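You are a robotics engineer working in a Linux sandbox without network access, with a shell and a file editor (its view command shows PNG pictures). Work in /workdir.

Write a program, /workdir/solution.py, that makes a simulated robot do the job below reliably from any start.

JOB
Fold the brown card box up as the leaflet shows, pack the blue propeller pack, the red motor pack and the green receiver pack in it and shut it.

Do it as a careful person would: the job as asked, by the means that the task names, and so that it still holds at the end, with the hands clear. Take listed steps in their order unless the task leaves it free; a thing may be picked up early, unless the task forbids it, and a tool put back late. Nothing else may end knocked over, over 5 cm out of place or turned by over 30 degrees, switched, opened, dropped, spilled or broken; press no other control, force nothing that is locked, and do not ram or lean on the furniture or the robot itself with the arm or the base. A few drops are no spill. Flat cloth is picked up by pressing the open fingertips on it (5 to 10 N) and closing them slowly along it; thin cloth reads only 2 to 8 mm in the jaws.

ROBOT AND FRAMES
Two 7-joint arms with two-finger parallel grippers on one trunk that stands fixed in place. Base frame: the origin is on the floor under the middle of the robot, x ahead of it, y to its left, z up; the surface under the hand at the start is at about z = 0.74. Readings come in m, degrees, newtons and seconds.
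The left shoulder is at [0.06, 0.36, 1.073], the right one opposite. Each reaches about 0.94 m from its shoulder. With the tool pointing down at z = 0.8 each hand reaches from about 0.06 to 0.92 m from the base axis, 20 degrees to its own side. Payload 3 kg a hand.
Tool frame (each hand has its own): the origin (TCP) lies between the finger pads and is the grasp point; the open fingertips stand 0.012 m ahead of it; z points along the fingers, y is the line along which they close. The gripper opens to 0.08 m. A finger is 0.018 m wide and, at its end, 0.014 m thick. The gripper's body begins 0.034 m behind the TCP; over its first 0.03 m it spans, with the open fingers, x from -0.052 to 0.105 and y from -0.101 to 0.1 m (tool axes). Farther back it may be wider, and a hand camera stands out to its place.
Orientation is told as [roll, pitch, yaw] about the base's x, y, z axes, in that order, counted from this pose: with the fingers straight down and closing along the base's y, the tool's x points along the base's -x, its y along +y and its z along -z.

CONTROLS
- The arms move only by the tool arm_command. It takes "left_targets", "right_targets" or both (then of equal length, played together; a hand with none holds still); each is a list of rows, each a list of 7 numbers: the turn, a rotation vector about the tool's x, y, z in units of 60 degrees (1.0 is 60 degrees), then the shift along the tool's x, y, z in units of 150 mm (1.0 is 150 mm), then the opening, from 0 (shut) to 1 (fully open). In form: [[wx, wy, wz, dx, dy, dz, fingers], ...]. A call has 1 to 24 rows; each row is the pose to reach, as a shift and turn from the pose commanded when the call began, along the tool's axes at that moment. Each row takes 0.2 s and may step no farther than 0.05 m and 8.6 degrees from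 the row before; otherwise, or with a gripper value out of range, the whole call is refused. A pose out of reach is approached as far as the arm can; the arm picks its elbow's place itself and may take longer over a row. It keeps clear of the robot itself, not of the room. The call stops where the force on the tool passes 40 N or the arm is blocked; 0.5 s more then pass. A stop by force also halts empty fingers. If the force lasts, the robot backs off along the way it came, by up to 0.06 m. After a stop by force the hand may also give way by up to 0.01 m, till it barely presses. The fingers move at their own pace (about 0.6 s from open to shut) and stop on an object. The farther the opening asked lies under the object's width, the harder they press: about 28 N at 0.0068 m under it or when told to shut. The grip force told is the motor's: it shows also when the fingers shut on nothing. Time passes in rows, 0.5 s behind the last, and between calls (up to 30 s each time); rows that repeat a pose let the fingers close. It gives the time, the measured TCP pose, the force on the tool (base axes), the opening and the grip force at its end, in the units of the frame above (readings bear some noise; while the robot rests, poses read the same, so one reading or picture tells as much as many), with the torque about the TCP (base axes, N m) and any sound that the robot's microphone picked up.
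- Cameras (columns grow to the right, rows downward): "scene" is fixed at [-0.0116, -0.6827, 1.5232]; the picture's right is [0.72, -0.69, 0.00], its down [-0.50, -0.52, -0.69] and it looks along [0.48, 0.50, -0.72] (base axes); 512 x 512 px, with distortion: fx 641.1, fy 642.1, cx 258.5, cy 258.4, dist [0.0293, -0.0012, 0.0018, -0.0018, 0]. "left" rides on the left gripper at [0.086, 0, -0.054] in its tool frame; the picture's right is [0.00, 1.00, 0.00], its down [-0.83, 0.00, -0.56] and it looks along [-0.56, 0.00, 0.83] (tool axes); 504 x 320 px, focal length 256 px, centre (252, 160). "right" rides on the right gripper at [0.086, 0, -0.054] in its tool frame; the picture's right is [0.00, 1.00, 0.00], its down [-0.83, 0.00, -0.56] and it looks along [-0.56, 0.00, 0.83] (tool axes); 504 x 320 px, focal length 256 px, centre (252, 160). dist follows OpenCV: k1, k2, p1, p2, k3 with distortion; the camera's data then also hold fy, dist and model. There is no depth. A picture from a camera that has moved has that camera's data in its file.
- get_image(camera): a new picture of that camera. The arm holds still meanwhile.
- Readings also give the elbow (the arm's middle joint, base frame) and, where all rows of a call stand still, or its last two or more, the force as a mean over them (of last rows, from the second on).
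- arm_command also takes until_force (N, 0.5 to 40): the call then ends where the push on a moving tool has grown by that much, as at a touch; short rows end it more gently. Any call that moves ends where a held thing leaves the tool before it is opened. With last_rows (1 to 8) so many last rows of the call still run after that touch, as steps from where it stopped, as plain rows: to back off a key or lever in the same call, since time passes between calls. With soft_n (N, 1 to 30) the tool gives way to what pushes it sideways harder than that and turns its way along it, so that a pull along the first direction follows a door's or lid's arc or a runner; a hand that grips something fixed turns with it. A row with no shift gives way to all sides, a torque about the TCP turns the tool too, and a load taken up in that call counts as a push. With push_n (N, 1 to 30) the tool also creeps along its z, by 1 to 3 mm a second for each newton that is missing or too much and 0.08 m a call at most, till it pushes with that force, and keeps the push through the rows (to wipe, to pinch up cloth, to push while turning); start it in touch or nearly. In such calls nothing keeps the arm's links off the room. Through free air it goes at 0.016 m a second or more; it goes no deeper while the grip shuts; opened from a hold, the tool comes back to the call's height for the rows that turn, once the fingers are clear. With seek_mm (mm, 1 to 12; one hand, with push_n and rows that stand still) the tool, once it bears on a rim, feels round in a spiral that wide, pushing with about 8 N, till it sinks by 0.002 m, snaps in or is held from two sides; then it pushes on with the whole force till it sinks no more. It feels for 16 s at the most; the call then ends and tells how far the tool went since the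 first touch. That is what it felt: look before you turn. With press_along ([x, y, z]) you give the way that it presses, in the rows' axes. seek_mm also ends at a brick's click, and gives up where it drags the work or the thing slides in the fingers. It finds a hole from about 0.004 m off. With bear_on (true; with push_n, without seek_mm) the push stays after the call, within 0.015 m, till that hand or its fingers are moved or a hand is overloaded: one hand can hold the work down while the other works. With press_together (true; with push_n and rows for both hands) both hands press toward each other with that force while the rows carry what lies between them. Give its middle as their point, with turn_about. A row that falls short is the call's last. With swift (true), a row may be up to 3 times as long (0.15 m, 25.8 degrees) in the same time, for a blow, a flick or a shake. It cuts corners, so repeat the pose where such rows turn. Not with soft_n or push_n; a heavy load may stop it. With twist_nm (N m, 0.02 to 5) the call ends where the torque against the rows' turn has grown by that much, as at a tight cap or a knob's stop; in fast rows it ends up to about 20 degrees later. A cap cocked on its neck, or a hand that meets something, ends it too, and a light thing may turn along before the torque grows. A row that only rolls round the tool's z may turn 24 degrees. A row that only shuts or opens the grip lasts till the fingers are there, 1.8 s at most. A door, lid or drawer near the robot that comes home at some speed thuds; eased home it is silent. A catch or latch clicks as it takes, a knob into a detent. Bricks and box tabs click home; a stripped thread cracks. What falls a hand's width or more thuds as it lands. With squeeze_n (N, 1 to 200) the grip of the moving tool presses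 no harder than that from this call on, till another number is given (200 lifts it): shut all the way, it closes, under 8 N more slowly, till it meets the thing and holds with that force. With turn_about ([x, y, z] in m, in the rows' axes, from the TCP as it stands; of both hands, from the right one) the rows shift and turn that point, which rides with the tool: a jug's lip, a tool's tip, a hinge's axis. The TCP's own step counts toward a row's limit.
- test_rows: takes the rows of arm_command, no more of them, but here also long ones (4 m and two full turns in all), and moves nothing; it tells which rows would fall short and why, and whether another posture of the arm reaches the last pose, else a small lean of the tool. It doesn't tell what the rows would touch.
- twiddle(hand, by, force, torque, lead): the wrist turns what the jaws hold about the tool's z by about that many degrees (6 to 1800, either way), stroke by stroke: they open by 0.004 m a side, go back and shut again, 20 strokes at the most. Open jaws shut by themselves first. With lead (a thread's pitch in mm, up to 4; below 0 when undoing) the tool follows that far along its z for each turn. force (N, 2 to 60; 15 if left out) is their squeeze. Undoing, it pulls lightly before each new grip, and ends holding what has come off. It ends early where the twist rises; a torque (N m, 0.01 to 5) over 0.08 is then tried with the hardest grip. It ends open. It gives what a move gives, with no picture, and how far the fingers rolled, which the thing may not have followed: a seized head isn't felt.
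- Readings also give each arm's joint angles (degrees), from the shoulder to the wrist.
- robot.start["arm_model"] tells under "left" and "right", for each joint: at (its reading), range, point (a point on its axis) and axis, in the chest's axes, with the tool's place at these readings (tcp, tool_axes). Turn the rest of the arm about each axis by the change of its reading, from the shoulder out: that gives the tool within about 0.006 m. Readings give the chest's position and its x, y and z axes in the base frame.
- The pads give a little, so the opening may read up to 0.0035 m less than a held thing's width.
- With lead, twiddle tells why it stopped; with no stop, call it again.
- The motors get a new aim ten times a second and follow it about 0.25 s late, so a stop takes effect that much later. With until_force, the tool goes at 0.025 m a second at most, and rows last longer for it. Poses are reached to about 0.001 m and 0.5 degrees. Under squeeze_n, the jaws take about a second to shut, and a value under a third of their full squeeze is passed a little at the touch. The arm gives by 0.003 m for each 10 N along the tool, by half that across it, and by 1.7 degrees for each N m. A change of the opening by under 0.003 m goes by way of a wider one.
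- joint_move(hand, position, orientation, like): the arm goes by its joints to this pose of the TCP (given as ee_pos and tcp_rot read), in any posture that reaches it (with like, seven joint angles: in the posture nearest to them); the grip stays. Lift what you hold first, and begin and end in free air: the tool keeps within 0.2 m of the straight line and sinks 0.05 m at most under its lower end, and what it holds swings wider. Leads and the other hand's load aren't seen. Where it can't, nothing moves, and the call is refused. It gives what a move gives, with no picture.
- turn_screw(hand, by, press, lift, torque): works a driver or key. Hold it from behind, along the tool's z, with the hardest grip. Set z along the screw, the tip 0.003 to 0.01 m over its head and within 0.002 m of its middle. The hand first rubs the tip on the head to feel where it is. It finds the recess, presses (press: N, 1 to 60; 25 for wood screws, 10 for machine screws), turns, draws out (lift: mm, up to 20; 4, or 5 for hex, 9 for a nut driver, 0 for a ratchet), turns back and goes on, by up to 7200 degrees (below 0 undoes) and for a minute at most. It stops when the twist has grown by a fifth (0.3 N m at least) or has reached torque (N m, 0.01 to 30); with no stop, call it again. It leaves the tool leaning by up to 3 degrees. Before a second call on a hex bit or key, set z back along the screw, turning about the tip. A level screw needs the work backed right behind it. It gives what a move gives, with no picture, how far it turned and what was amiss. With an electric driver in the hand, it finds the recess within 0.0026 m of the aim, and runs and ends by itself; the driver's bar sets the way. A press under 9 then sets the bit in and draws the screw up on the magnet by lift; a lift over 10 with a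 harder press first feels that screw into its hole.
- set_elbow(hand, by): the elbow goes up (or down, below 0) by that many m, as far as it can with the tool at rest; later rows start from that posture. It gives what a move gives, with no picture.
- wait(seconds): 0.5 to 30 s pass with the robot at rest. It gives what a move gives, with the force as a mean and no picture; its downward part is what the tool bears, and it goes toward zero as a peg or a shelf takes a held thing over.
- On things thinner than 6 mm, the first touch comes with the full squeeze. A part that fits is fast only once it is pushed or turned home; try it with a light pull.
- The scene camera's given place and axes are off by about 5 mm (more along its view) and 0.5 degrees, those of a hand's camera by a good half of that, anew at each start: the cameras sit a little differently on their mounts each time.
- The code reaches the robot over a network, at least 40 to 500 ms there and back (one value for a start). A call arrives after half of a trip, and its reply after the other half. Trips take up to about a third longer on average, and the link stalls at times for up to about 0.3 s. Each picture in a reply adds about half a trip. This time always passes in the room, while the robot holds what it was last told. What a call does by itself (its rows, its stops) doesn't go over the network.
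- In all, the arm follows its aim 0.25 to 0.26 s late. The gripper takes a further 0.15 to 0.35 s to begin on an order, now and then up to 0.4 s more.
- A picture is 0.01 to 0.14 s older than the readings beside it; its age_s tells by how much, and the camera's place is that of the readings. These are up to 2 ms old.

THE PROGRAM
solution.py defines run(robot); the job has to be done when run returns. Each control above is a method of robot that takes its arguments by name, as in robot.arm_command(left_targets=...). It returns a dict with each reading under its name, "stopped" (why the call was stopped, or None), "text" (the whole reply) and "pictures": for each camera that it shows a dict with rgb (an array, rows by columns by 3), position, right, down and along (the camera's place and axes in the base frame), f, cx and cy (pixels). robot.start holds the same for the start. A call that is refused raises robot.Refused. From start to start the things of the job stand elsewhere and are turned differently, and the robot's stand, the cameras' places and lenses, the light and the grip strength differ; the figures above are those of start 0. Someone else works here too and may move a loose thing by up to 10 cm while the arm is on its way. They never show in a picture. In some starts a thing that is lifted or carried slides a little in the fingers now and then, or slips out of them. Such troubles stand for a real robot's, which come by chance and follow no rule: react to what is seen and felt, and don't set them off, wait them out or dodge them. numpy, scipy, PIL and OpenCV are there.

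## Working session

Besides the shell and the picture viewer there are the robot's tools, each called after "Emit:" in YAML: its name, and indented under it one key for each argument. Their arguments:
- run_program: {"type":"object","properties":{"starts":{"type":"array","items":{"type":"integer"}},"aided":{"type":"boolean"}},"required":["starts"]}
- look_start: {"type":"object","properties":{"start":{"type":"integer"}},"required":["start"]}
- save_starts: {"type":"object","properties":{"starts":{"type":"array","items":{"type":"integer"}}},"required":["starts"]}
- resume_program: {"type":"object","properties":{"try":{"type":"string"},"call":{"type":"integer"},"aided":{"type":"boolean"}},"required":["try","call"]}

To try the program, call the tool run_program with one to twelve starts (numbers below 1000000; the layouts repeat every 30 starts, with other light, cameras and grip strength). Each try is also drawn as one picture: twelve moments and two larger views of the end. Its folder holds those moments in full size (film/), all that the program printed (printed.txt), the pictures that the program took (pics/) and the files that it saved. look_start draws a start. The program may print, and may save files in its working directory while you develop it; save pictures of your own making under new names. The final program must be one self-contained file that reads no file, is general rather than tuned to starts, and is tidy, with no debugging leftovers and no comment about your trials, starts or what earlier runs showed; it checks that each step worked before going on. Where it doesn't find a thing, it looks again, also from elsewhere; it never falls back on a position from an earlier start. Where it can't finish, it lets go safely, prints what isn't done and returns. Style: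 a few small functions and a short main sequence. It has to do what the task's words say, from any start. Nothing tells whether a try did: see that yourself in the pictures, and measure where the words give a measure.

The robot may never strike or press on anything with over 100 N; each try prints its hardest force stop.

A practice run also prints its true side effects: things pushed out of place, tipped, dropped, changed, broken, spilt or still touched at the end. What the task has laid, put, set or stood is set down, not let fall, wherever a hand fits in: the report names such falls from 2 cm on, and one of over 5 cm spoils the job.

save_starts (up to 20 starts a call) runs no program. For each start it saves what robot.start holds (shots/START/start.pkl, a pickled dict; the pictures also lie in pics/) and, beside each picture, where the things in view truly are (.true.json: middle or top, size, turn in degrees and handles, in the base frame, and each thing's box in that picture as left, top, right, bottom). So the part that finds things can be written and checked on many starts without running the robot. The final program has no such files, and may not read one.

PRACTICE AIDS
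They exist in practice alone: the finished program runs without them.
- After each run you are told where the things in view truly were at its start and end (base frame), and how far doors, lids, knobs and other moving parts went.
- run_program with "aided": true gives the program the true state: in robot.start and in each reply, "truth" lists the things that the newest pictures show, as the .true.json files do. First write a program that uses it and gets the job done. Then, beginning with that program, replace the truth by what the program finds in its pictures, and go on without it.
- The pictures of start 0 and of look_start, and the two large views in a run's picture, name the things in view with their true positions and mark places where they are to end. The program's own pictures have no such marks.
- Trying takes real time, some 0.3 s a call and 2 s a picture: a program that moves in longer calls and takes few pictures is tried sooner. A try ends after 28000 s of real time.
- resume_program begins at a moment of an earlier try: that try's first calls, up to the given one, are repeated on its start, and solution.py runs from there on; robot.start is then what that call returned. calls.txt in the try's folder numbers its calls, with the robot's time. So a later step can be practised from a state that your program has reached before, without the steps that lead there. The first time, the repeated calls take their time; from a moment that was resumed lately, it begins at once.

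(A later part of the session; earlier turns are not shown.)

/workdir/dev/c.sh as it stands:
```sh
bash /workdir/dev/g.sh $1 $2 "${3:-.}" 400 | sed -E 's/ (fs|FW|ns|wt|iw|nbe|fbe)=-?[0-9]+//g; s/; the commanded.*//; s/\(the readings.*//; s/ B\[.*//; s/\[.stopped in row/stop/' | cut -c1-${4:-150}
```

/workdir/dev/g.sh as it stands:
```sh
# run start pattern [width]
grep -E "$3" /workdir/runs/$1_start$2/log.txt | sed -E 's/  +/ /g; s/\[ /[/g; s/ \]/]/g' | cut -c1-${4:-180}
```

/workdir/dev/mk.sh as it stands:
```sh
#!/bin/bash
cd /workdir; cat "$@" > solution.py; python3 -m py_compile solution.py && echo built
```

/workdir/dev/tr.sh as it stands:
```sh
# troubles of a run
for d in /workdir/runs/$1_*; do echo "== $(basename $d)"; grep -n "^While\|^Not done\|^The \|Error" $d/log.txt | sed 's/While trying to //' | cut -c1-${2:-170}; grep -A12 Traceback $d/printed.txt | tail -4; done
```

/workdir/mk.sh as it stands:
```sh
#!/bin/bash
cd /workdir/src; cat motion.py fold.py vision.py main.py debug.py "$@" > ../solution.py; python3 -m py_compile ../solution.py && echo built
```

View /tmp/a.png

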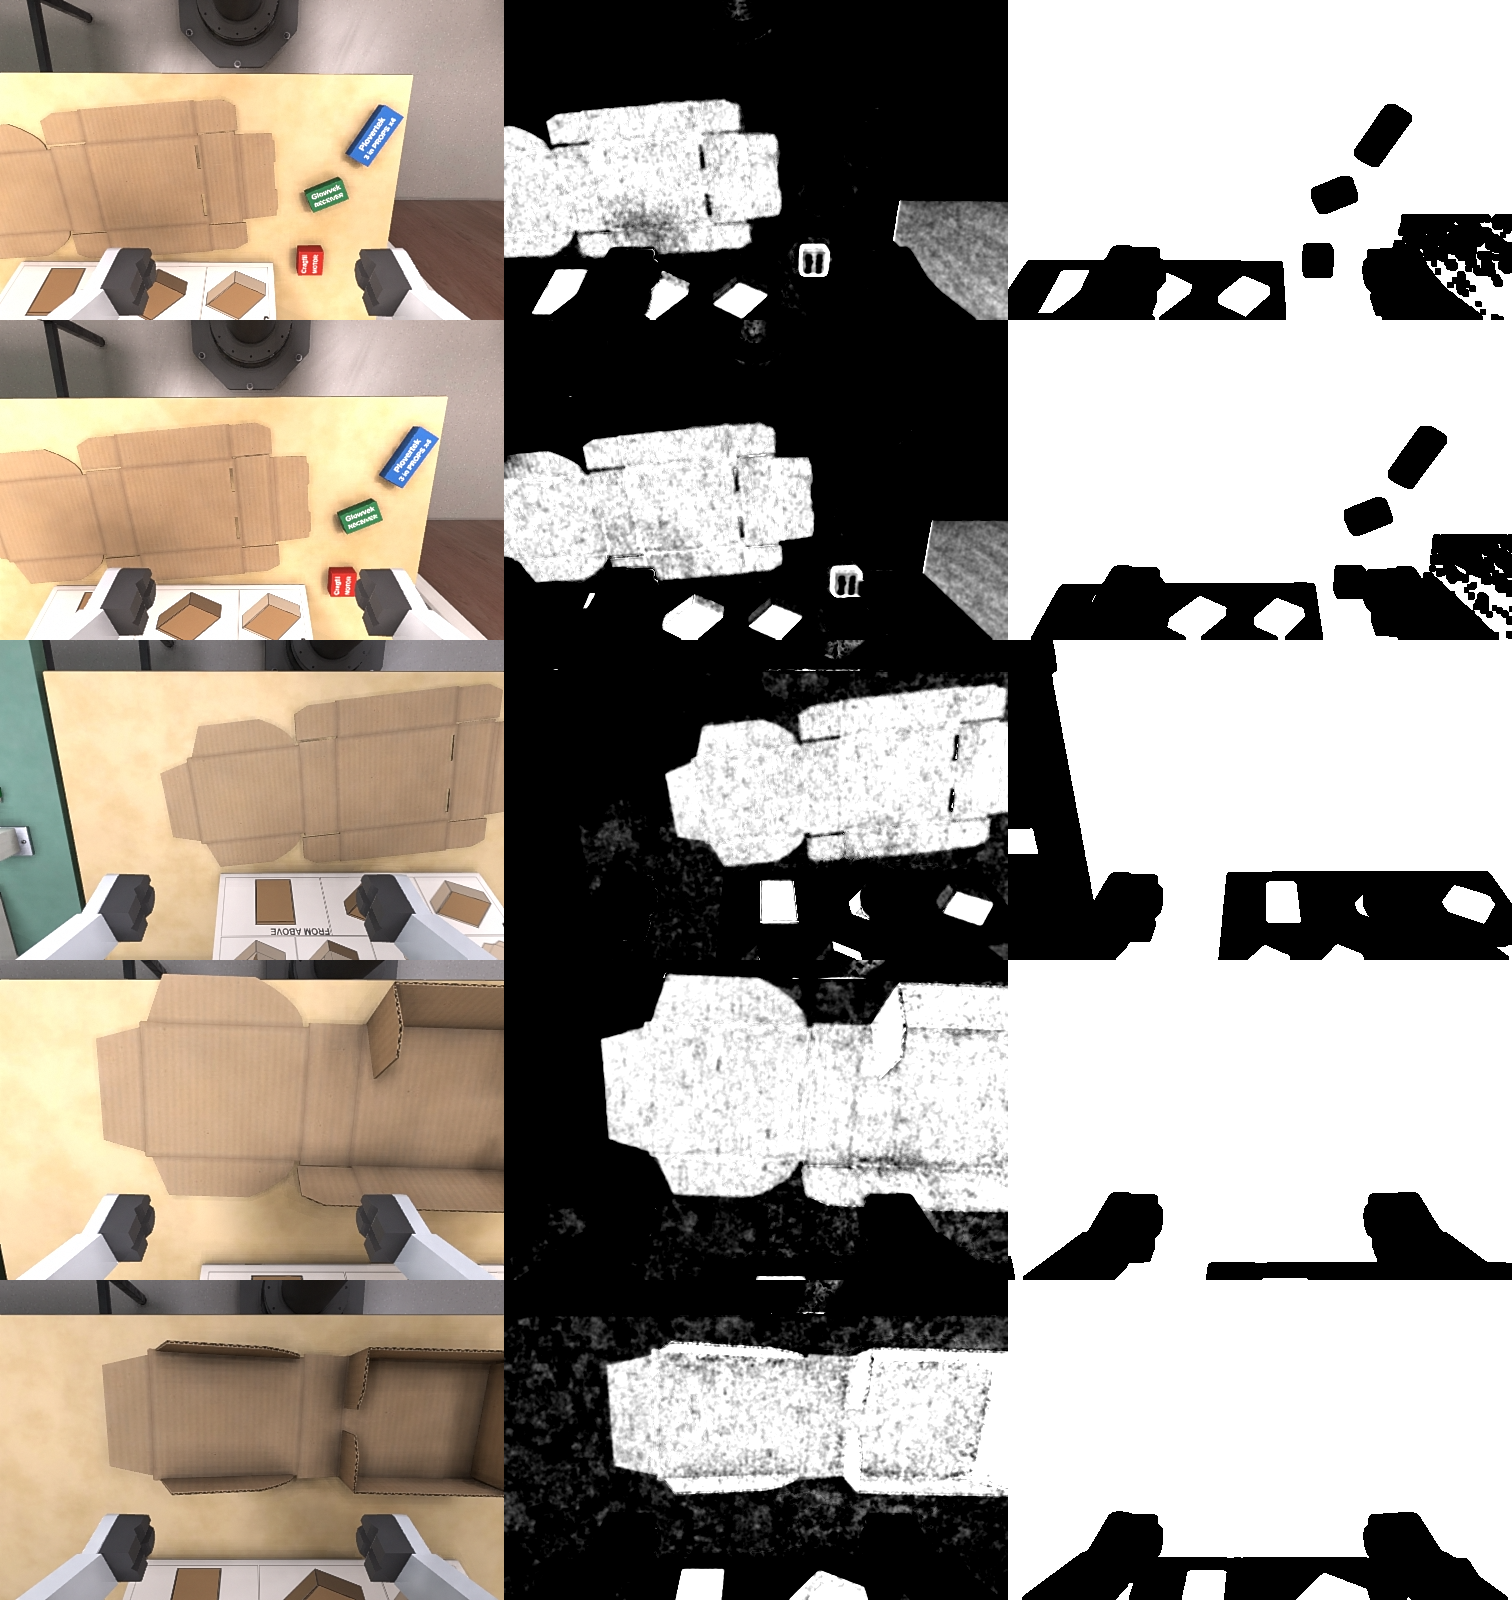

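Emit:
resume_program:
  try: "129_start273"
  call: 186
  aided: true

```text
start 273: the program ran to its end; ended at 933 s after 217 calls; force stops 2, the hardest at 45 N; side effects: none; picture: runs/136_start273/film.png
truly, at the start (base frame, m): brown card box middle [0.489, -0.171, 0.741], turned 156.0 degrees; blue propeller pack middle [0.393, 0.143, 0.749], turned -132.0 degrees; brown card box inside top [0.489, -0.173, 0.743], turned 156.0 degrees; red motor pack middle [0.453, 0.06, 0.75], turned -4.0 degrees; green receiver pack middle [0.548, 0.127, 0.748], turned 104.0 degrees; brown card box back wall middle [0.445, -0.274, 0.741], turned to -0.0 degrees (shut 90.0, open 0.0); brown card box left side middle [0.579, -0.21, 0.741], turned to -0.0 degrees (shut 90.0, open 0.0); brown card box left back ear middle [0.534, -0.312, 0.741], turned to 0.0 degrees (shut 90.0, open 0.0); brown card box right side middle [0.4, -0.132, 0.741], turned to -0.0 degrees (shut 90.0, open 0.0); brown card box right back ear middle [0.356, -0.235, 0.741], turned to 0.0 degrees (shut 90.0, open 0.0); brown card box front wall middle [0.534, -0.068, 0.741], turned to -0.0 degrees (shut 90.0, open 0.0); brown card box left front ear middle [0.623, -0.107, 0.741], turned to -0.0 degrees (shut 90.0, open 0.0); box leaflet middle [0.749, -0.163, 0.873], turned -90.0 degrees; brown card box lid middle [0.402, -0.372, 0.741], turned to -0.0 degrees (shut 90.0, open 0.0); brown card box wall top middle [0.546, -0.042, 0.741], turned to -0.0 degrees (shut 90.0, open 0.0); brown card box left lid wing middle [0.48, -0.41, 0.741], turned to 0.0 degrees (shut 90.0, open 0.0)
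truly, at the end (base frame, m): brown card box middle [0.467, -0.032, 0.741], turned 178.0 degrees; brown card box wall top middle [0.47, 0.052, 0.793], turned to 88.2 degrees (shut 90.0, open 0.0); brown card box lid flap middle [0.47, 0.044, 0.773], turned to 87.6 degrees (shut 90.0, open 0.0); brown card box front wall middle [0.471, 0.055, 0.767], turned to 89.4 degrees (shut 90.0, open 0.0); brown card box inner wall middle [0.47, 0.048, 0.767], turned to 91.0 degrees (shut 90.0, open 0.0); brown card box lid middle [0.467, -0.039, 0.793], turned to 92.0 degrees (shut 90.0, open 0.0); brown card box left side middle [0.539, -0.034, 0.767], turned to 89.2 degrees (shut 90.0, open 0.0); brown card box back wall middle [0.464, -0.119, 0.767], turned to 87.5 degrees (shut 90.0, open 0.0); brown card box right lid wing middle [0.4, -0.033, 0.773], turned to 89.5 degrees (shut 90.0, open 0.0); brown card box right side middle [0.395, -0.029, 0.767], turned to 89.2 degrees (shut 90.0, open 0.0); box leaflet middle [0.749, -0.163, 0.873], turned -90.0 degrees
truly, parts that move: brown card box back wall turns from 90 (shut) to 0 (open) degrees: -0 at the start, -0.4 to 90.5 on the way, 87.5 at the end; brown card box left side turns from 90 (shut) to 0 (open) degrees: -0 at the start, -0 to 124.9 on the way, 89.2 at the end; brown card box left back ear turns from 90 (shut) to 0 (open) degrees: 0 at the start, 0 to 166.6 on the way, 89.5 at the end; brown card box right side turns from 90 (shut) to 0 (open) degrees: -0 at the start, -0.3 to 126.8 on the way, 89.2 at the end; brown card box right back ear turns from 90 (shut) to 0 (open) degrees: 0 at the start, 0 to 166.9 on the way, 89.5 at the end; brown card box front wall turns from 90 (shut) to 0 (open) degrees: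 -0 at the start, -0.5 to 90.5 on the way, 89.4 at the end; brown card box left front ear turns from 90 (shut) to 0 (open) degrees: -0 at the start, -0 to 166.2 on the way, 89.6 at the end; brown card box lid turns from 90 (shut) to 0 (open) degrees: -0 at the start, -2.6 to 92 on the way, 92 at the end
```

```bash
cd /workdir; bash dev/tr.sh 136; bash dev/c.sh 136 273 "SEE.* box|stop|lead_flap|lift_lid|tuck|leant" 170
```

```text
== 136_start273
SEE[22] box True 0.95 [465.7 -58.3 0.] err [0.2 1.1 -0.2]
[26] lift_lid:480 lF[-3 1 25] R[-0.4 -306.9 94.3] g64.1/0 F[0 0 0] b[0 -1 2]-0 t2 f=28 l=10 
[27] lift_lid:480 lF[-2 1 24] R[-0.3 -218.7 194.2] g64.1/0 F[0 -1 0] b[0 -1 2]-0 t2 f=28 l=14 
[28] lift_lid:481 lF[-1 -2 24] R[-1.1 -358.9 26.3] g64.1/0 F[1 0 1] b[0 -1 0]-0 f=24 
[29] lift_lid:481 lF[-1 -1 24] R[-0.4 -364.6 92.1] g64.1/0 F[-1 1 0] b[0 -1 0]-0 f=24 
SEE[32] box True 0.95 [466.2 -57.5 0.] err [0.4 1.2 -0.5] bw10 l2/-1
[36] lead_flap:492 lF[-2 -2 26] R[29.6 -311.5 48.3] g56.0/0 F[0 0 1] b[0 -1 0]-0 f=24 l=-1 
[37] lead_flap:493 lF[-2 0 26] R[29.7 -221.2 182.4] g10.2/2 F[0 -1 1] b[0 -1 0]-0 f=23 l=11 
[38] lead_flap:495 lF[-2 0 26] R[29.2 -51.8 225.8] g5.5/3 F[-2 -1 1] b[0 -1 0]-0 t1 f=-5 l=10 
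[39] lead_flap:495 lF[-1 -1 26] R[29.9 -215.1 189.1] g9.0/0 F[0 0 0] b[0 -1 0]-0 f=6 l=2 
[40] lead_flap:495 lF[-1 -1 26] R[30. -277.3 124.7] g50.0/0 F[0 0 0] b[0 -1 0]-0 f=6 
[41] lead_flap:496 lF[-1 -1 26] R[30.5 -314. 176.9] g50.0/0 F[0 -1 0] b[0 -1 0]-0 f=6 
SEE[44] box True 0.95 [466.6 -56.6 0.1] err [0.3 1.1 -0.3] bw31/31 l0/-1 f11/6
SEE[72] box True 0.94 [468.4 -55.3 -0.4] err [0.1 0.9 -0.6]
SEE[100] box True 0.91 [466.8 -54. -1.1] err [0.5 1.3 -0.5] f11/4 nw19/28
SEE[117] box True 0.93 [466.9 -47.6 -1.2] err [1.2 1.2 -0.3] bw23 f1/4 fw92/89 nw19/28
SEE[133] box True 0.94 [468.6 -42.9 -1.9] err [0.9 0.9 -0.3] bw23 f7/4 nw91/90
[137] lead_flap:492 lF[-2 1 27] R[28.9 -299. 87.4] g55.8/0 F[0 -1 1] b[-1 -1 -1]-0 f=4 l=-2 nw=90 fw=89 
[138] lead_flap:493 lF[-2 1 26] R[28.9 -227. 180.1] g9.9/0 F[0 0 0] b[-1 -1 0]-0 f=6 l=1 nw=90 fw=89 
[139] lead_flap:495 lF[-1 -1 5] R[29.8 -271.2 119.3] g3.9/3 F[0 0 -1] b[-2 0 -1]-0 f=66 nw=90 fw=89 stop 9 (right hand): the held thing left the tool
[140] lead_flap:495 b[-1 -1 -1]-0 f=64 nw=90 fw=89 
[141] lead_flap:495 L[0.9 76.1 59.3] g80.1/0 F[2 0 25] R[30.3 -288.1 62.6] g3.7/1 F[1 -3 1] b[-1 -1 -1]-0 f=114 nw=90 fw=89 
[142] lead_flap:495 lF[2 0 25] R[29.3 -187.9 199.6] g9.4/0 F[0 0 0] b[-1 -1 -1]-0 f=65 l=3 nw=90 fw=89 
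[143] lead_flap:495 lF[1 0 25] R[30.3 -251.1 150.2] g9.4/0 F[0 -1 0] b[-1 -1 -1]-0 f=65 nw=90 fw=89 
[144] lead_flap:495 lF[1 0 25] R[30.3 -266.5 133.4] g49.3/0 F[0 0 0] b[-1 -1 -1]-0 f=58 nw=90 fw=89 
[145] lead_flap:496 lF[2 1 25] R[29.6 -270.1 196.7] g49.3/0 F[0 0 0] b[-1 -1 -1]-0 f=58 nw=90 fw=89 
SEE[148] box True 0.94 [467.8 -42. -1.8] err [0.4 1.4 -0.1] bw28/28 f58/58
[157] set_down:1058 L[0.2 -38.1 12.5] g32.4/42 F[0 0 1] b[-1 -2 0]-0 f=58 bw=28 stop 12 (left hand): the force on the tool changed by as much as was asked
SEE[164] box True 0.93 [467.8 -42. -1.8] err [0.5 1.7 -0.2]
[173] set_down:1058 L[33.8 25.9 17.9] g38.8/41 F[1 0 0] b[-1 -2 -1]-0 f=58 bw=28 stop 10 (left hand): the force on the tool changed by as much as was asked
SEE[180] box True 0.93 [467.9 -41.9 -1.8] err [0.5 1.7 -0.2]
[189] set_down:1058 L[-26.5 25.7 12.7] g32.3/42 F[1 0 0] b[0 -2 0]-0 f=58 bw=28 stop 12 (left hand): the force on the tool changed by as much as was asked
SEE[198] box True 0.94 [468.2 -42. -1.9] err [0.6 1.7 -0.2]
SEE[207] box True 0.88 [467.4 -35.4 -2.3] err [-0.2 0.7 0.1] bw90 l63/63
[208] tuck_flap:558 L[-0.7 64.2 131.2] g34.0/0 F[0 0 1] b[1 -1 -1]0 f=58 l=63 nw=90 fw=89 
[209] tuck_flap:559 R[0.5 -93.9 42.3] g63.9/0 F[-1 -2 0] b[0 1 -1]0 f=71 l=57 bw=90 nw=90 fw=89 
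[210] tuck_flap:560 L[-0.2 56.4 120.5] g43.6/0 F[0 0 0] b[1 1 -1]0 f=59 l=61 bw=90 nw=90 fw=89 
[211] tuck_flap:561 L[0.1 53.2 106.6] g30.7/1 F[-1 3 1] rF[0 -3 0] b[0 1 -1]0 f=106 l=66 bw=90 nw=90 fw=89 
[212] tuck_flap:562 L[-0.3 60.5 76.2] g30.7/1 F[0 3 0] rF[0 -3 0] b[0 1 -1]0 f=108 l=78 bw=90 nw=90 
[213] tuck_flap:565 L[-0.4 66.8 56.7] g30.2/0 F[-1 0 1] b[-1 4 -1]0 f=88 l=92 bw=88 nw=90 
[214] tuck_flap:566 L[-0.6 64.2 79.1] g30.1/0 F[0 -1 -1] R[0.1 -108.7 41.9] g63.9/0 F[0 0 0] b[-1 3 -1]0 f=88 l=92 bw=88 nw=90 
SEE[217] box True 0.84 [467.1 -30.9 -2.3] err [-0.3 0.7 -0.1] bw87/88 l88/92 f87/88
```

```bash
cd /workdir; ./mk.sh; rm -rf old/src_137; cp -r src old/src_137
```

```text
built
```

Emit:
run_program:
  starts: [270,271,275,276,277,278,280,264,265,266,267,268]
  aided: true

```text
start 270: the program ran to its end; ended at 479 s after 210 calls; force stops 5, the hardest at 46 N; side effects: none; picture: runs/137_start270/film.png
truly, at the start (base frame, m): brown card box middle [0.48, -0.162, 0.741], turned -178.0 degrees; blue propeller pack middle [0.34, 0.184, 0.749], turned -122.0 degrees; brown card box inside top [0.48, -0.164, 0.743], turned -178.0 degrees; red motor pack middle [0.422, 0.145, 0.75], turned 77.0 degrees; green receiver pack middle [0.606, 0.152, 0.748], turned 20.0 degrees; label carton middle [0.733, -0.225, 1.249], turned -94.0 degrees; lens carton middle [0.733, -0.141, 1.247], turned -89.0 degrees; lamp strip carton middle [0.733, -0.317, 1.262], turned -87.0 degrees; box leaflet middle [0.699, -0.17, 0.873], turned -90.0 degrees; brown card box back wall middle [0.484, -0.275, 0.741], turned to -0.0 degrees (shut 90.0, open 0.0); brown card box left back ear middle [0.581, -0.271, 0.741], turned to 0.0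 degrees (shut 90.0, open 0.0); brown card box left side middle [0.577, -0.159, 0.741], turned to -0.0 degrees (shut 90.0, open 0.0); brown card box right back ear middle [0.387, -0.278, 0.741], turned to 0.0 degrees (shut 90.0, open 0.0); brown card box lid middle [0.488, -0.382, 0.741], turned to 0.0 degrees (shut 90.0, open 0.0); brown card box right side middle [0.382, -0.166, 0.741], turned to -0.0 degrees (shut 90.0, open 0.0); brown card box left lid wing middle [0.574, -0.382, 0.741], turned to 0.0 degrees (shut 90.0, open 0.0)
truly, at the end (base frame, m): brown card box middle [0.418, -0.131, 0.742], turned 178.0 degrees; blue propeller pack middle [0.34, 0.184, 0.749], turned -122.0 degrees; brown card box inside top [0.418, -0.132, 0.743], turned 178.0 degrees; red motor pack middle [0.422, 0.145, 0.75], turned 77.0 degrees; green receiver pack middle [0.606, 0.152, 0.748], turned 20.0 degrees; brown card box inner wall middle [0.422, -0.026, 0.806], turned to 77.6 degrees (shut 90.0, open 0.0); brown card box wall top middle [0.423, -0.011, 0.785], turned to 3.6 degrees (shut 90.0, open 0.0); brown card box left front ear middle [0.476, -0.049, 0.777], turned to 87.9 degrees (shut 90.0, open 0.0); brown card box front wall middle [0.422, -0.028, 0.762], turned to 51.9 degrees (shut 90.0, open 0.0); brown card box right front ear middle [0.366, -0.045, 0.777], turned to 89.2 degrees (shut 90.0, open 0.0); brown card box left back ear middle [0.47, -0.216, 0.776], turned to 89.6 degrees (shut 90.0, open 0.0); brown card box lid middle [0.409, -0.35, 0.741], turned to 0.0 degrees (shut 90.0, open 0.0); brown card box right back ear middle [0.358, -0.212, 0.777], turned to 89.3 degrees (shut 90.0, open 0.0); brown card box back wall middle [0.413, -0.243, 0.742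], turned to -0.0 degrees (shut 90.0, open 0.0); brown card box left lid wing middle [0.496, -0.357, 0.742], turned to 0.3 degrees (shut 90.0, open 0.0); brown card box left side middle [0.5, -0.134, 0.765], turned to 65.9 degrees (shut 90.0, open 0.0)
truly, parts that move: brown card box back wall turns from 90 (shut) to 0 (open) degrees: -0 at the start, -0.9 to 1.6 on the way, -0 at the end; brown card box left back ear turns from 90 (shut) to 0 (open) degrees: 0 at the start, 0 to 165.9 on the way, 89.6 at the end; brown card box left side turns from 90 (shut) to 0 (open) degrees: -0 at the start, -0 to 129.6 on the way, 65.9 at the end; brown card box right back ear turns from 90 (shut) to 0 (open) degrees: 0 at the start, 0 to 166.2 on the way, 89.3 at the end; brown card box lid turns from 90 (shut) to 0 (open) degrees: 0 at the start, -0.4 to 0.4 on the way, 0 at the end; brown card box right side turns from 90 (shut) to 0 (open) degrees: -0 at the start, -0 to 127.8 on the way, 84.7 at the end; brown card box left lid wing turns from 90 (shut) to 0 (open) degrees: 0 at the start, 0 to 0.3 on the way, 0.3 at the end; brown card box inner wall turns from 90 (shut) to 0 (open) degrees: 0 at the start, 0 to 134.5 on the way, 77.6 at the end

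start 271: the program ran to its end; ended at 959 s after 419 calls; force stops 1, the hardest at 40 N; side effects: none; picture: runs/137_start271/film.png
truly, at the start (base frame, m): brown card box middle [0.411, -0.218, 0.741], turned 171.0 degrees; blue propeller pack middle [0.533, 0.011, 0.749], turned -88.0 degrees; brown card box inside top [0.41, -0.22, 0.743], turned 171.0 degrees; red motor pack middle [0.621, 0.11, 0.75], turned 74.0 degrees; green receiver pack middle [0.472, 0.065, 0.748], turned -75.0 degrees; brown card box left side middle [0.506, -0.234, 0.741], turned to -0.0 degrees (shut 90.0, open 0.0); brown card box left back ear middle [0.488, -0.344, 0.741], turned to 0.0 degrees (shut 90.0, open 0.0); brown card box back wall middle [0.392, -0.329, 0.741], turned to -0.0 degrees (shut 90.0, open 0.0); box leaflet middle [0.699, -0.22, 0.873], turned -90.0 degrees; brown card box left front ear middle [0.524, -0.123, 0.741], turned to -0.0 degrees (shut 90.0, open 0.0); brown card box front wall middle [0.429, -0.107, 0.741], turned to -0.0 degrees (shut 90.0, open 0.0); brown card box right side middle [0.315, -0.202, 0.741], turned to -0.0 degrees (shut 90.0, open 0.0); brown card box right back ear middle [0.297, -0.313, 0.741], turned to 0.0 degrees (shut 90.0, open 0.0); brown card box wall top middle [0.433, -0.079, 0.741], turned to -0.0 degrees (shut 90.0, open 0.0); brown card box left lid wing middle [0.46, -0.452, 0.741], turned to 0.0 degrees (shut 90.0, open 0.0); brown card box lid middle [0.375, -0.435, 0.741], turned to 0.0 degrees (shut 90.0, open 0.0)
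truly, at the end (base frame, m): brown card box middle [0.415, -0.045, 0.741], turned 180.0 degrees; brown card box wall top middle [0.416, 0.039, 0.793], turned to 90.3 degrees (shut 90.0, open 0.0); brown card box lid flap middle [0.416, 0.03, 0.773], turned to 88.1 degrees (shut 90.0, open 0.0); brown card box front wall middle [0.416, 0.042, 0.767], turned to 89.4 degrees (shut 90.0, open 0.0); brown card box inner wall middle [0.416, 0.035, 0.767], turned to 88.9 degrees (shut 90.0, open 0.0); brown card box lid middle [0.415, -0.052, 0.793], turned to 91.6 degrees (shut 90.0, open 0.0); brown card box left lid wing middle [0.483, -0.049, 0.773], turned to 88.7 degrees (shut 90.0, open 0.0); brown card box left side middle [0.487, -0.045, 0.767], turned to 89.2 degrees (shut 90.0, open 0.0); brown card box back wall middle [0.415, -0.133, 0.767], turned to 87.9 degrees (shut 90.0, open 0.0); brown card box right lid wing middle [0.348, -0.048, 0.773], turned to 88.2 degrees (shut 90.0, open 0.0); brown card box right side middle [0.344, -0.045, 0.767], turned to 89.2 degrees (shut 90.0, open 0.0); box leaflet middle [0.699, -0.22, 0.873], turned -90.0 degrees
truly, parts that move: brown card box left side turns from 90 (shut) to 0 (open) degrees: -0 at the start, -0 to 124.9 on the way, 89.2 at the end; brown card box left back ear turns from 90 (shut) to 0 (open) degrees: 0 at the start, 0 to 166.3 on the way, 89.5 at the end; brown card box back wall turns from 90 (shut) to 0 (open) degrees: -0 at the start, -0.4 to 90.5 on the way, 87.9 at the end; brown card box left front ear turns from 90 (shut) to 0 (open) degrees: -0 at the start, -0 to 166.4 on the way, 89.6 at the end; brown card box front wall turns from 90 (shut) to 0 (open) degrees: -0 at the start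, -1.1 to 90.5 on the way, 89.4 at the end; brown card box right side turns from 90 (shut) to 0 (open) degrees: -0 at the start, -0.1 to 126.2 on the way, 89.2 at the end; brown card box right back ear turns from 90 (shut) to 0 (open) degrees: 0 at the start, 0 to 166.8 on the way, 90.1 at the end; brown card box wall top turns from 90 (shut) to 0 (open) degrees: -0 at the start, -0.1 to 97.3 on the way, 90.3 at the end

start 275: the program ran to its end; ended at 1065 s after 445 calls; force stops 3, the hardest at 40 N; side effects: none; picture: runs/137_start275/film.png
truly, at the start (base frame, m): brown card box middle [0.473, -0.14, 0.741], turned 179.0 degrees; blue propeller pack middle [0.391, 0.129, 0.749], turned -26.0 degrees; brown card box inside top [0.473, -0.141, 0.743], turned 179.0 degrees; red motor pack middle [0.551, 0.09, 0.75], turned -56.0 degrees; green receiver pack middle [0.579, 0.171, 0.748], turned -29.0 degrees; box leaflet middle [0.699, -0.17, 0.873], turned -90.0 degrees; label carton middle [0.733, -0.225, 1.249], turned -94.0 degrees; brown card box left back ear middle [0.569, -0.252, 0.741], turned to 0.0 degrees (shut 90.0, open 0.0); lamp strip carton middle [0.733, -0.317, 1.262], turned -87.0 degrees; lens carton middle [0.733, -0.141, 1.247], turned -89.0 degrees; brown card box left lid wing middle [0.558, -0.363, 0.741], turned to 0.0 degrees (shut 90.0, open 0.0); connector carton middle [0.733, -0.407, 1.24], turned -92.0 degrees; brown card box left side middle [0.57, -0.141, 0.741], turned to -0.0 degrees (shut 90.0, open 0.0); brown card box back wall middle [0.472, -0.252, 0.741], turned to -0.0 degrees (shut 90.0, open 0.0); brown card box lid middle [0.471, -0.359, 0.741], turned to 0.0 degrees (shut 90.0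, open 0.0); brown card box left front ear middle [0.571, -0.028, 0.741], turned to -0.0 degrees (shut 90.0, open 0.0)
truly, at the end (base frame, m): brown card box middle [0.418, 0.022, 0.741], turned 179.0 degrees; brown card box wall top middle [0.419, 0.105, 0.792], turned to 93.1 degrees (shut 90.0, open 0.0); brown card box lid flap middle [0.419, 0.097, 0.771], turned to 87.0 degrees (shut 90.0, open 0.0); brown card box front wall middle [0.419, 0.109, 0.767], turned to 89.5 degrees (shut 90.0, open 0.0); brown card box inner wall middle [0.419, 0.101, 0.767], turned to 86.0 degrees (shut 90.0, open 0.0); brown card box lid middle [0.418, 0.015, 0.792], turned to 92.6 degrees (shut 90.0, open 0.0); brown card box left lid wing middle [0.486, 0.017, 0.772], turned to 88.6 degrees (shut 90.0, open 0.0); brown card box left side middle [0.49, 0.021, 0.767], turned to 89.6 degrees (shut 90.0, open 0.0); brown card box back wall middle [0.417, -0.066, 0.767], turned to 87.5 degrees (shut 90.0, open 0.0); brown card box right lid wing middle [0.351, 0.019, 0.772], turned to 89.2 degrees (shut 90.0, open 0.0); brown card box right side middle [0.346, 0.023, 0.767], turned to 89.6 degrees (shut 90.0, open 0.0); box leaflet middle [0.699, -0.17, 0.873], turned -90.0 degrees; lens carton middle [0.733, -0.141, 1.247], turned -89.0 degrees; label carton middle [0.733, -0.225, 1.249], turned -94.0 degrees; lamp strip carton middle [0.733, -0.317, 1.262], turned -87.0 degrees
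truly, parts that move: brown card box left back ear turns from 90 (shut) to 0 (open) degrees: 0 at the start, 0 to 167.5 on the way, 89.4 at the end; brown card box left lid wing turns from 90 (shut) to 0 (open) degrees: 0 at the start, 0 to 171.3 on the way, 88.6 at the end; brown card box left side turns from 90 (shut) to 0 (open) degrees: -0 at the start, -0 to 125.1 on the way, 89.6 at the end; brown card box back wall turns from 90 (shut) to 0 (open) degrees: -0 at the start, -0.6 to 90.5 on the way, 87.5 at the end; brown card box lid turns from 90 (shut) to 0 (open) degrees: 0 at the start, -3.3 to 92.6 on the way, 92.6 at the end; brown card box left front ear turns from 90 (shut) to 0 (open) degrees: -0 at the start, -0 to 168.2 on the way, 89.6 at the end; brown card box right back ear turns from 90 (shut) to 0 (open) degrees: 0 at the start, 0 to 168.6 on the way, 89.4 at the end; brown card box inner wall turns from 90 (shut) to 0 (open) degrees: 0 at the start, 0 to 108.8 on the way, 86 at the end

start 276: the program ran to its end; ended at 881 s after 401 calls; force stops 1, the hardest at 40 N; side effects: none; picture: runs/137_start276/film.png
truly, at the start (base frame, m): brown card box middle [0.482, -0.015, 0.741], turned 162.0 degrees; blue propeller pack middle [0.401, 0.175, 0.749], turned -174.0 degrees; brown card box inside top [0.481, -0.017, 0.743], turned 162.0 degrees; red motor pack middle [0.513, 0.232, 0.75], turned 68.0 degrees; green receiver pack middle [0.673, 0.172, 0.748], turned -143.0 degrees; brown card box right back ear middle [0.355, -0.092, 0.741], turned to 0.0 degrees (shut 90.0, open 0.0); brown card box back wall middle [0.447, -0.122, 0.741], turned to -0.0 degrees (shut 90.0, open 0.0); brown card box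 right side middle [0.39, 0.015, 0.741], turned to -0.0 degrees (shut 90.0, open 0.0); brown card box inner wall middle [0.534, 0.146, 0.741], turned to -0.0 degrees (shut 90.0, open 0.0); brown card box wall top middle [0.525, 0.119, 0.741], turned to -0.0 degrees (shut 90.0, open 0.0); brown card box right lid wing middle [0.331, -0.2, 0.741], turned to 0.0 degrees (shut 90.0, open 0.0); brown card box left back ear middle [0.54, -0.152, 0.741], turned to 0.0 degrees (shut 90.0, open 0.0); brown card box lid middle [0.414, -0.224, 0.741], turned to 0.0 degrees (shut 90.0, open 0.0); brown card box left side middle [0.574, -0.045, 0.741], turned to -0.0 degrees (shut 90.0, open 0.0); brown card box front wall middle [0.517, 0.091, 0.741], turned to -0.0 degrees (shut 90.0, open 0.0); brown card box right front ear middle [0.424, 0.122, 0.741], turned to -0.0 degrees (shut 90.0, open 0.0)
truly, at the end (base frame, m): brown card box middle [0.468, -0.006, 0.741], turned 176.0 degrees; brown card box wall top middle [0.474, 0.077, 0.793], turned to 90.2 degrees (shut 90.0, open 0.0); brown card box lid flap middle [0.474, 0.069, 0.773], turned to 87.6 degrees (shut 90.0, open 0.0); brown card box front wall middle [0.475, 0.081, 0.767], turned to 89.4 degrees (shut 90.0, open 0.0); brown card box inner wall middle [0.474, 0.074, 0.767], turned to 89.0 degrees (shut 90.0, open 0.0); brown card box lid middle [0.467, -0.013, 0.793], turned to 92.0 degrees (shut 90.0, open 0.0); brown card box left lid wing middle [0.535, -0.015, 0.773], turned to 89.0 degrees (shut 90.0, open 0.0); brown card box back wall middle [0.461, -0.093, 0.767], turned to 87.5 degrees (shut 90.0, open 0.0); brown card box left side middle [0.54, -0.011, 0.767], turned to 89.2 degrees (shut 90.0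, open 0.0); brown card box right lid wing middle [0.4, -0.004, 0.773], turned to 88.4 degrees (shut 90.0, open 0.0); brown card box right side middle [0.396, -0.001, 0.767], turned to 89.2 degrees (shut 90.0, open 0.0); box leaflet middle [0.749, -0.12, 0.873], turned -90.0 degrees; lens carton middle [0.783, -0.091, 1.247], turned -89.0 degrees; skid carton middle [0.783, -0.003, 1.255], turned -92.0 degrees
truly, parts that move: brown card box right back ear turns from 90 (shut) to 0 (open) degrees: 0 at the start, 0 to 166.2 on the way, 89.4 at the end; brown card box back wall turns from 90 (shut) to 0 (open) degrees: -0 at the start, -0.8 to 90.5 on the way, 87.5 at the end; brown card box right side turns from 90 (shut) to 0 (open) degrees: -0 at the start, -0.6 to 128 on the way, 89.2 at the end; brown card box inner wall turns from 90 (shut) to 0 (open) degrees: -0 at the start, -0 to 111.5 on the way, 89 at the end; brown card box wall top turns from 90 (shut) to 0 (open) degrees: -0 at the start, -0.1 to 97.6 on the way, 90.2 at the end; brown card box right lid wing turns from 90 (shut) to 0 (open) degrees: 0 at the start, -0.1 to 172 on the way, 88.4 at the end; brown card box left back ear turns from 90 (shut) to 0 (open) degrees: 0 at the start, 0 to 166.2 on the way, 89.5 at the end; brown card box lid turns from 90 (shut) to 0 (open) degrees: 0 at the start, -3.8 to 92 on the way, 92 at the end

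start 277: the program ran to its end; ended at 1077 s after 424 calls; force stops 0; side effects: none; picture: runs/137_start277/film.png
truly, at the start (base frame, m): brown card box middle [0.358, -0.147, 0.741], turned -169.0 degrees; blue propeller pack middle [0.345, 0.102, 0.749], turned 32.0 degrees; brown card box inside top [0.358, -0.149, 0.743], turned -169.0 degrees; red motor pack middle [0.434, 0.057, 0.75], turned -14.0 degrees; green receiver pack middle [0.55, 0.115, 0.748], turned -161.0 degrees; label carton middle [0.683, -0.225, 1.249], turned -94.0 degrees; lens carton middle [0.683, -0.141, 1.247], turned -89.0 degrees; lamp strip carton middle [0.683, -0.317, 1.262], turned -87.0 degrees; box leaflet middle [0.642, -0.233, 0.873], turned -90.0 degrees; connector carton middle [0.683, -0.407, 1.24], turned -92.0 degrees; brown card box left back ear middle [0.475, -0.238, 0.741], turned to 0.0 degrees (shut 90.0, open 0.0); brown card box left side middle [0.453, -0.128, 0.741], turned to -0.0 degrees (shut 90.0, open 0.0); brown card box back wall middle [0.38, -0.257, 0.741], turned to -0.0 degrees (shut 90.0, open 0.0); brown card box left lid wing middle [0.487, -0.348, 0.741], turned to 0.0 degrees (shut 90.0, open 0.0); brown card box lid middle [0.401, -0.362, 0.741], turned to 0.0 degrees (shut 90.0, open 0.0); brown card box left front ear middle [0.431, -0.018, 0.741], turned to -0.0 degrees (shut 90.0, open 0.0)
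truly, at the end (base frame, m): brown card box wall top middle [0.363, 0.21, 0.793], turned to 90.2 degrees (shut 90.0, open 0.0); brown card box lid flap middle [0.363, 0.202, 0.772], turned to 87.6 degrees (shut 90.0, open 0.0); brown card box front wall middle [0.363, 0.213, 0.767], turned to 89.4 degrees (shut 90.0, open 0.0); brown card box inner wall middle [0.363, 0.206, 0.767], turned to 89.0 degrees (shut 90.0, open 0.0); brown card box lid middle [0.364, 0.12, 0.793], turned to 92.1 degrees (shut 90.0, open 0.0); brown card box left lid wing middle [0.431, 0.123, 0.773], turned to 89.5 degrees (shut 90.0, open 0.0); brown card box left side middle [0.435, 0.127, 0.767], turned to 89.2 degrees (shut 90.0, open 0.0); brown card box back wall middle [0.364, 0.039, 0.767], turned to 87.8 degrees (shut 90.0, open 0.0); brown card box right lid wing middle [0.297, 0.123, 0.773], turned to 90.0 degrees (shut 90.0, open 0.0); brown card box right side middle [0.292, 0.126, 0.767], turned to 89.2 degrees (shut 90.0, open 0.0); box leaflet middle [0.642, -0.233, 0.873], turned -90.0 degrees; skid carton middle [0.683, -0.053, 1.255], turned -92.0 degrees; lens carton middle [0.683, -0.141, 1.247], turned -89.0 degrees; label carton middle [0.683, -0.225, 1.249], turned -94.0 degrees
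truly, parts that move: brown card box left back ear turns from 90 (shut) to 0 (open) degrees: 0 at the start, 0 to 167 on the way, 89.8 at the end; brown card box left side turns from 90 (shut) to 0 (open) degrees: -0 at the start, -0 to 124.8 on the way, 89.2 at the end; brown card box back wall turns from 90 (shut) to 0 (open) degrees: -0 at the start, -0.8 to 90.5 on the way, 87.8 at the end; brown card box left lid wing turns from 90 (shut) to 0 (open) degrees: 0 at the start, 0 to 171.6 on the way, 89.5 at the end; brown card box lid turns from 90 (shut) to 0 (open) degrees: 0 at the start, -2.2 to 92.1 on the way, 92.1 at the end; brown card box left front ear turns from 90 (shut) to 0 (open) degrees: -0 at the start, -0 to 166.6 on the way, 89.6 at the end; brown card box inner wall turns from 90 (shut) to 0 (open) degrees: 0 at the start, 0 to 109.6 on the way, 89 at the end; brown card box wall top turns from 90 (shut) to 0 (open) degrees: -0 at the start, -0.1 to 97.3 on the way, 90.2 at the end

start 278: the program ran to its end; ended at 887 s after 375 calls; force stops 1, the hardest at 40 N; side effects: none; picture: runs/137_start278/film.png
truly, at the start (base frame, m): brown card box middle [0.467, -0.104, 0.741], turned -175.0 degrees; blue propeller pack middle [0.387, 0.23, 0.749], turned 150.0 degrees; brown card box inside top [0.467, -0.106, 0.743], turned -175.0 degrees; red motor pack middle [0.594, 0.15, 0.75], turned -180.0 degrees; green receiver pack middle [0.479, 0.168, 0.748], turned 114.0 degrees; box leaflet middle [0.699, -0.12, 0.873], turned -90.0 degrees; brown card box left lid wing middle [0.572, -0.319, 0.741], turned to 0.0 degrees (shut 90.0, open 0.0); brown card box left back ear middle [0.573, -0.207, 0.741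], turned to 0.0 degrees (shut 90.0, open 0.0); brown card box lid middle [0.486, -0.323, 0.741], turned to 0.0 degrees (shut 90.0, open 0.0); brown card box back wall middle [0.477, -0.216, 0.741], turned to -0.0 degrees (shut 90.0, open 0.0); brown card box left side middle [0.564, -0.096, 0.741], turned to -0.0 degrees (shut 90.0, open 0.0); brown card box lid flap middle [0.494, -0.424, 0.741], turned to 0.0 degrees (shut 90.0, open 0.0); brown card box right lid wing middle [0.399, -0.333, 0.741], turned to 0.0 degrees (shut 90.0, open 0.0); brown card box right back ear middle [0.38, -0.224, 0.741], turned to 0.0 degrees (shut 90.0, open 0.0); door lever middle [0.822, 0.611, 1.021], turned to -0.0 degrees (shut 0.0, open 40.0); brown card box right side middle [0.37, -0.112, 0.741], turned to -0.0 degrees (shut 90.0, open 0.0)
truly, at the end (base frame, m): brown card box middle [0.417, -0.02, 0.741], turned 178.0 degrees; brown card box wall top middle [0.419, 0.064, 0.792], turned to 90.5 degrees (shut 90.0, open 0.0); brown card box lid flap middle [0.419, 0.055, 0.771], turned to 87.1 degrees (shut 90.0, open 0.0); brown card box front wall middle [0.419, 0.067, 0.767], turned to 89.4 degrees (shut 90.0, open 0.0); brown card box inner wall middle [0.419, 0.06, 0.767], turned to 88.7 degrees (shut 90.0, open 0.0); brown card box lid middle [0.417, -0.027, 0.792], turned to 92.5 degrees (shut 90.0, open 0.0); brown card box left lid wing middle [0.484, -0.025, 0.772], turned to 87.9 degrees (shut 90.0, open 0.0); brown card box left side middle [0.489, -0.022, 0.767], turned to 89.3 degrees (shut 90.0, open 0.0); brown card box back wall middle [0.415, -0.107, 0.767], turned to 87.6 degrees (shut 90.0, open 0.0); brown card box right lid wing middle [0.35,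 -0.022, 0.772], turned to 89.6 degrees (shut 90.0, open 0.0); brown card box right back ear middle [0.371, -0.102, 0.767], turned to 89.4 degrees (shut 90.0, open 0.0); brown card box right side middle [0.345, -0.018, 0.767], turned to 89.3 degrees (shut 90.0, open 0.0); box leaflet middle [0.699, -0.12, 0.873], turned -90.0 degrees
truly, parts that move: brown card box left lid wing turns from 90 (shut) to 0 (open) degrees: 0 at the start, 0 to 169.1 on the way, 87.9 at the end; brown card box left back ear turns from 90 (shut) to 0 (open) degrees: 0 at the start, 0 to 166.4 on the way, 89.7 at the end; brown card box lid turns from 90 (shut) to 0 (open) degrees: 0 at the start, -2.2 to 92.5 on the way, 92.5 at the end; brown card box back wall turns from 90 (shut) to 0 (open) degrees: -0 at the start, -0.6 to 90.5 on the way, 87.6 at the end; brown card box left side turns from 90 (shut) to 0 (open) degrees: -0 at the start, -0 to 122.2 on the way, 89.3 at the end; brown card box lid flap turns from 90 (shut) to 0 (open) degrees: 0 at the start, -1.8 to 108.7 on the way, 87.1 at the end; brown card box right lid wing turns from 90 (shut) to 0 (open) degrees: 0 at the start, 0 to 172 on the way, 89.6 at the end; brown card box right back ear turns from 90 (shut) to 0 (open) degrees: 0 at the start, 0 to 166.5 on the way, 89.4 at the end

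start 280: the program ran to its end; ended at 1020 s after 462 calls; force stops 4, the hardest at 40 N; side effects: none; picture: runs/137_start280/film.png
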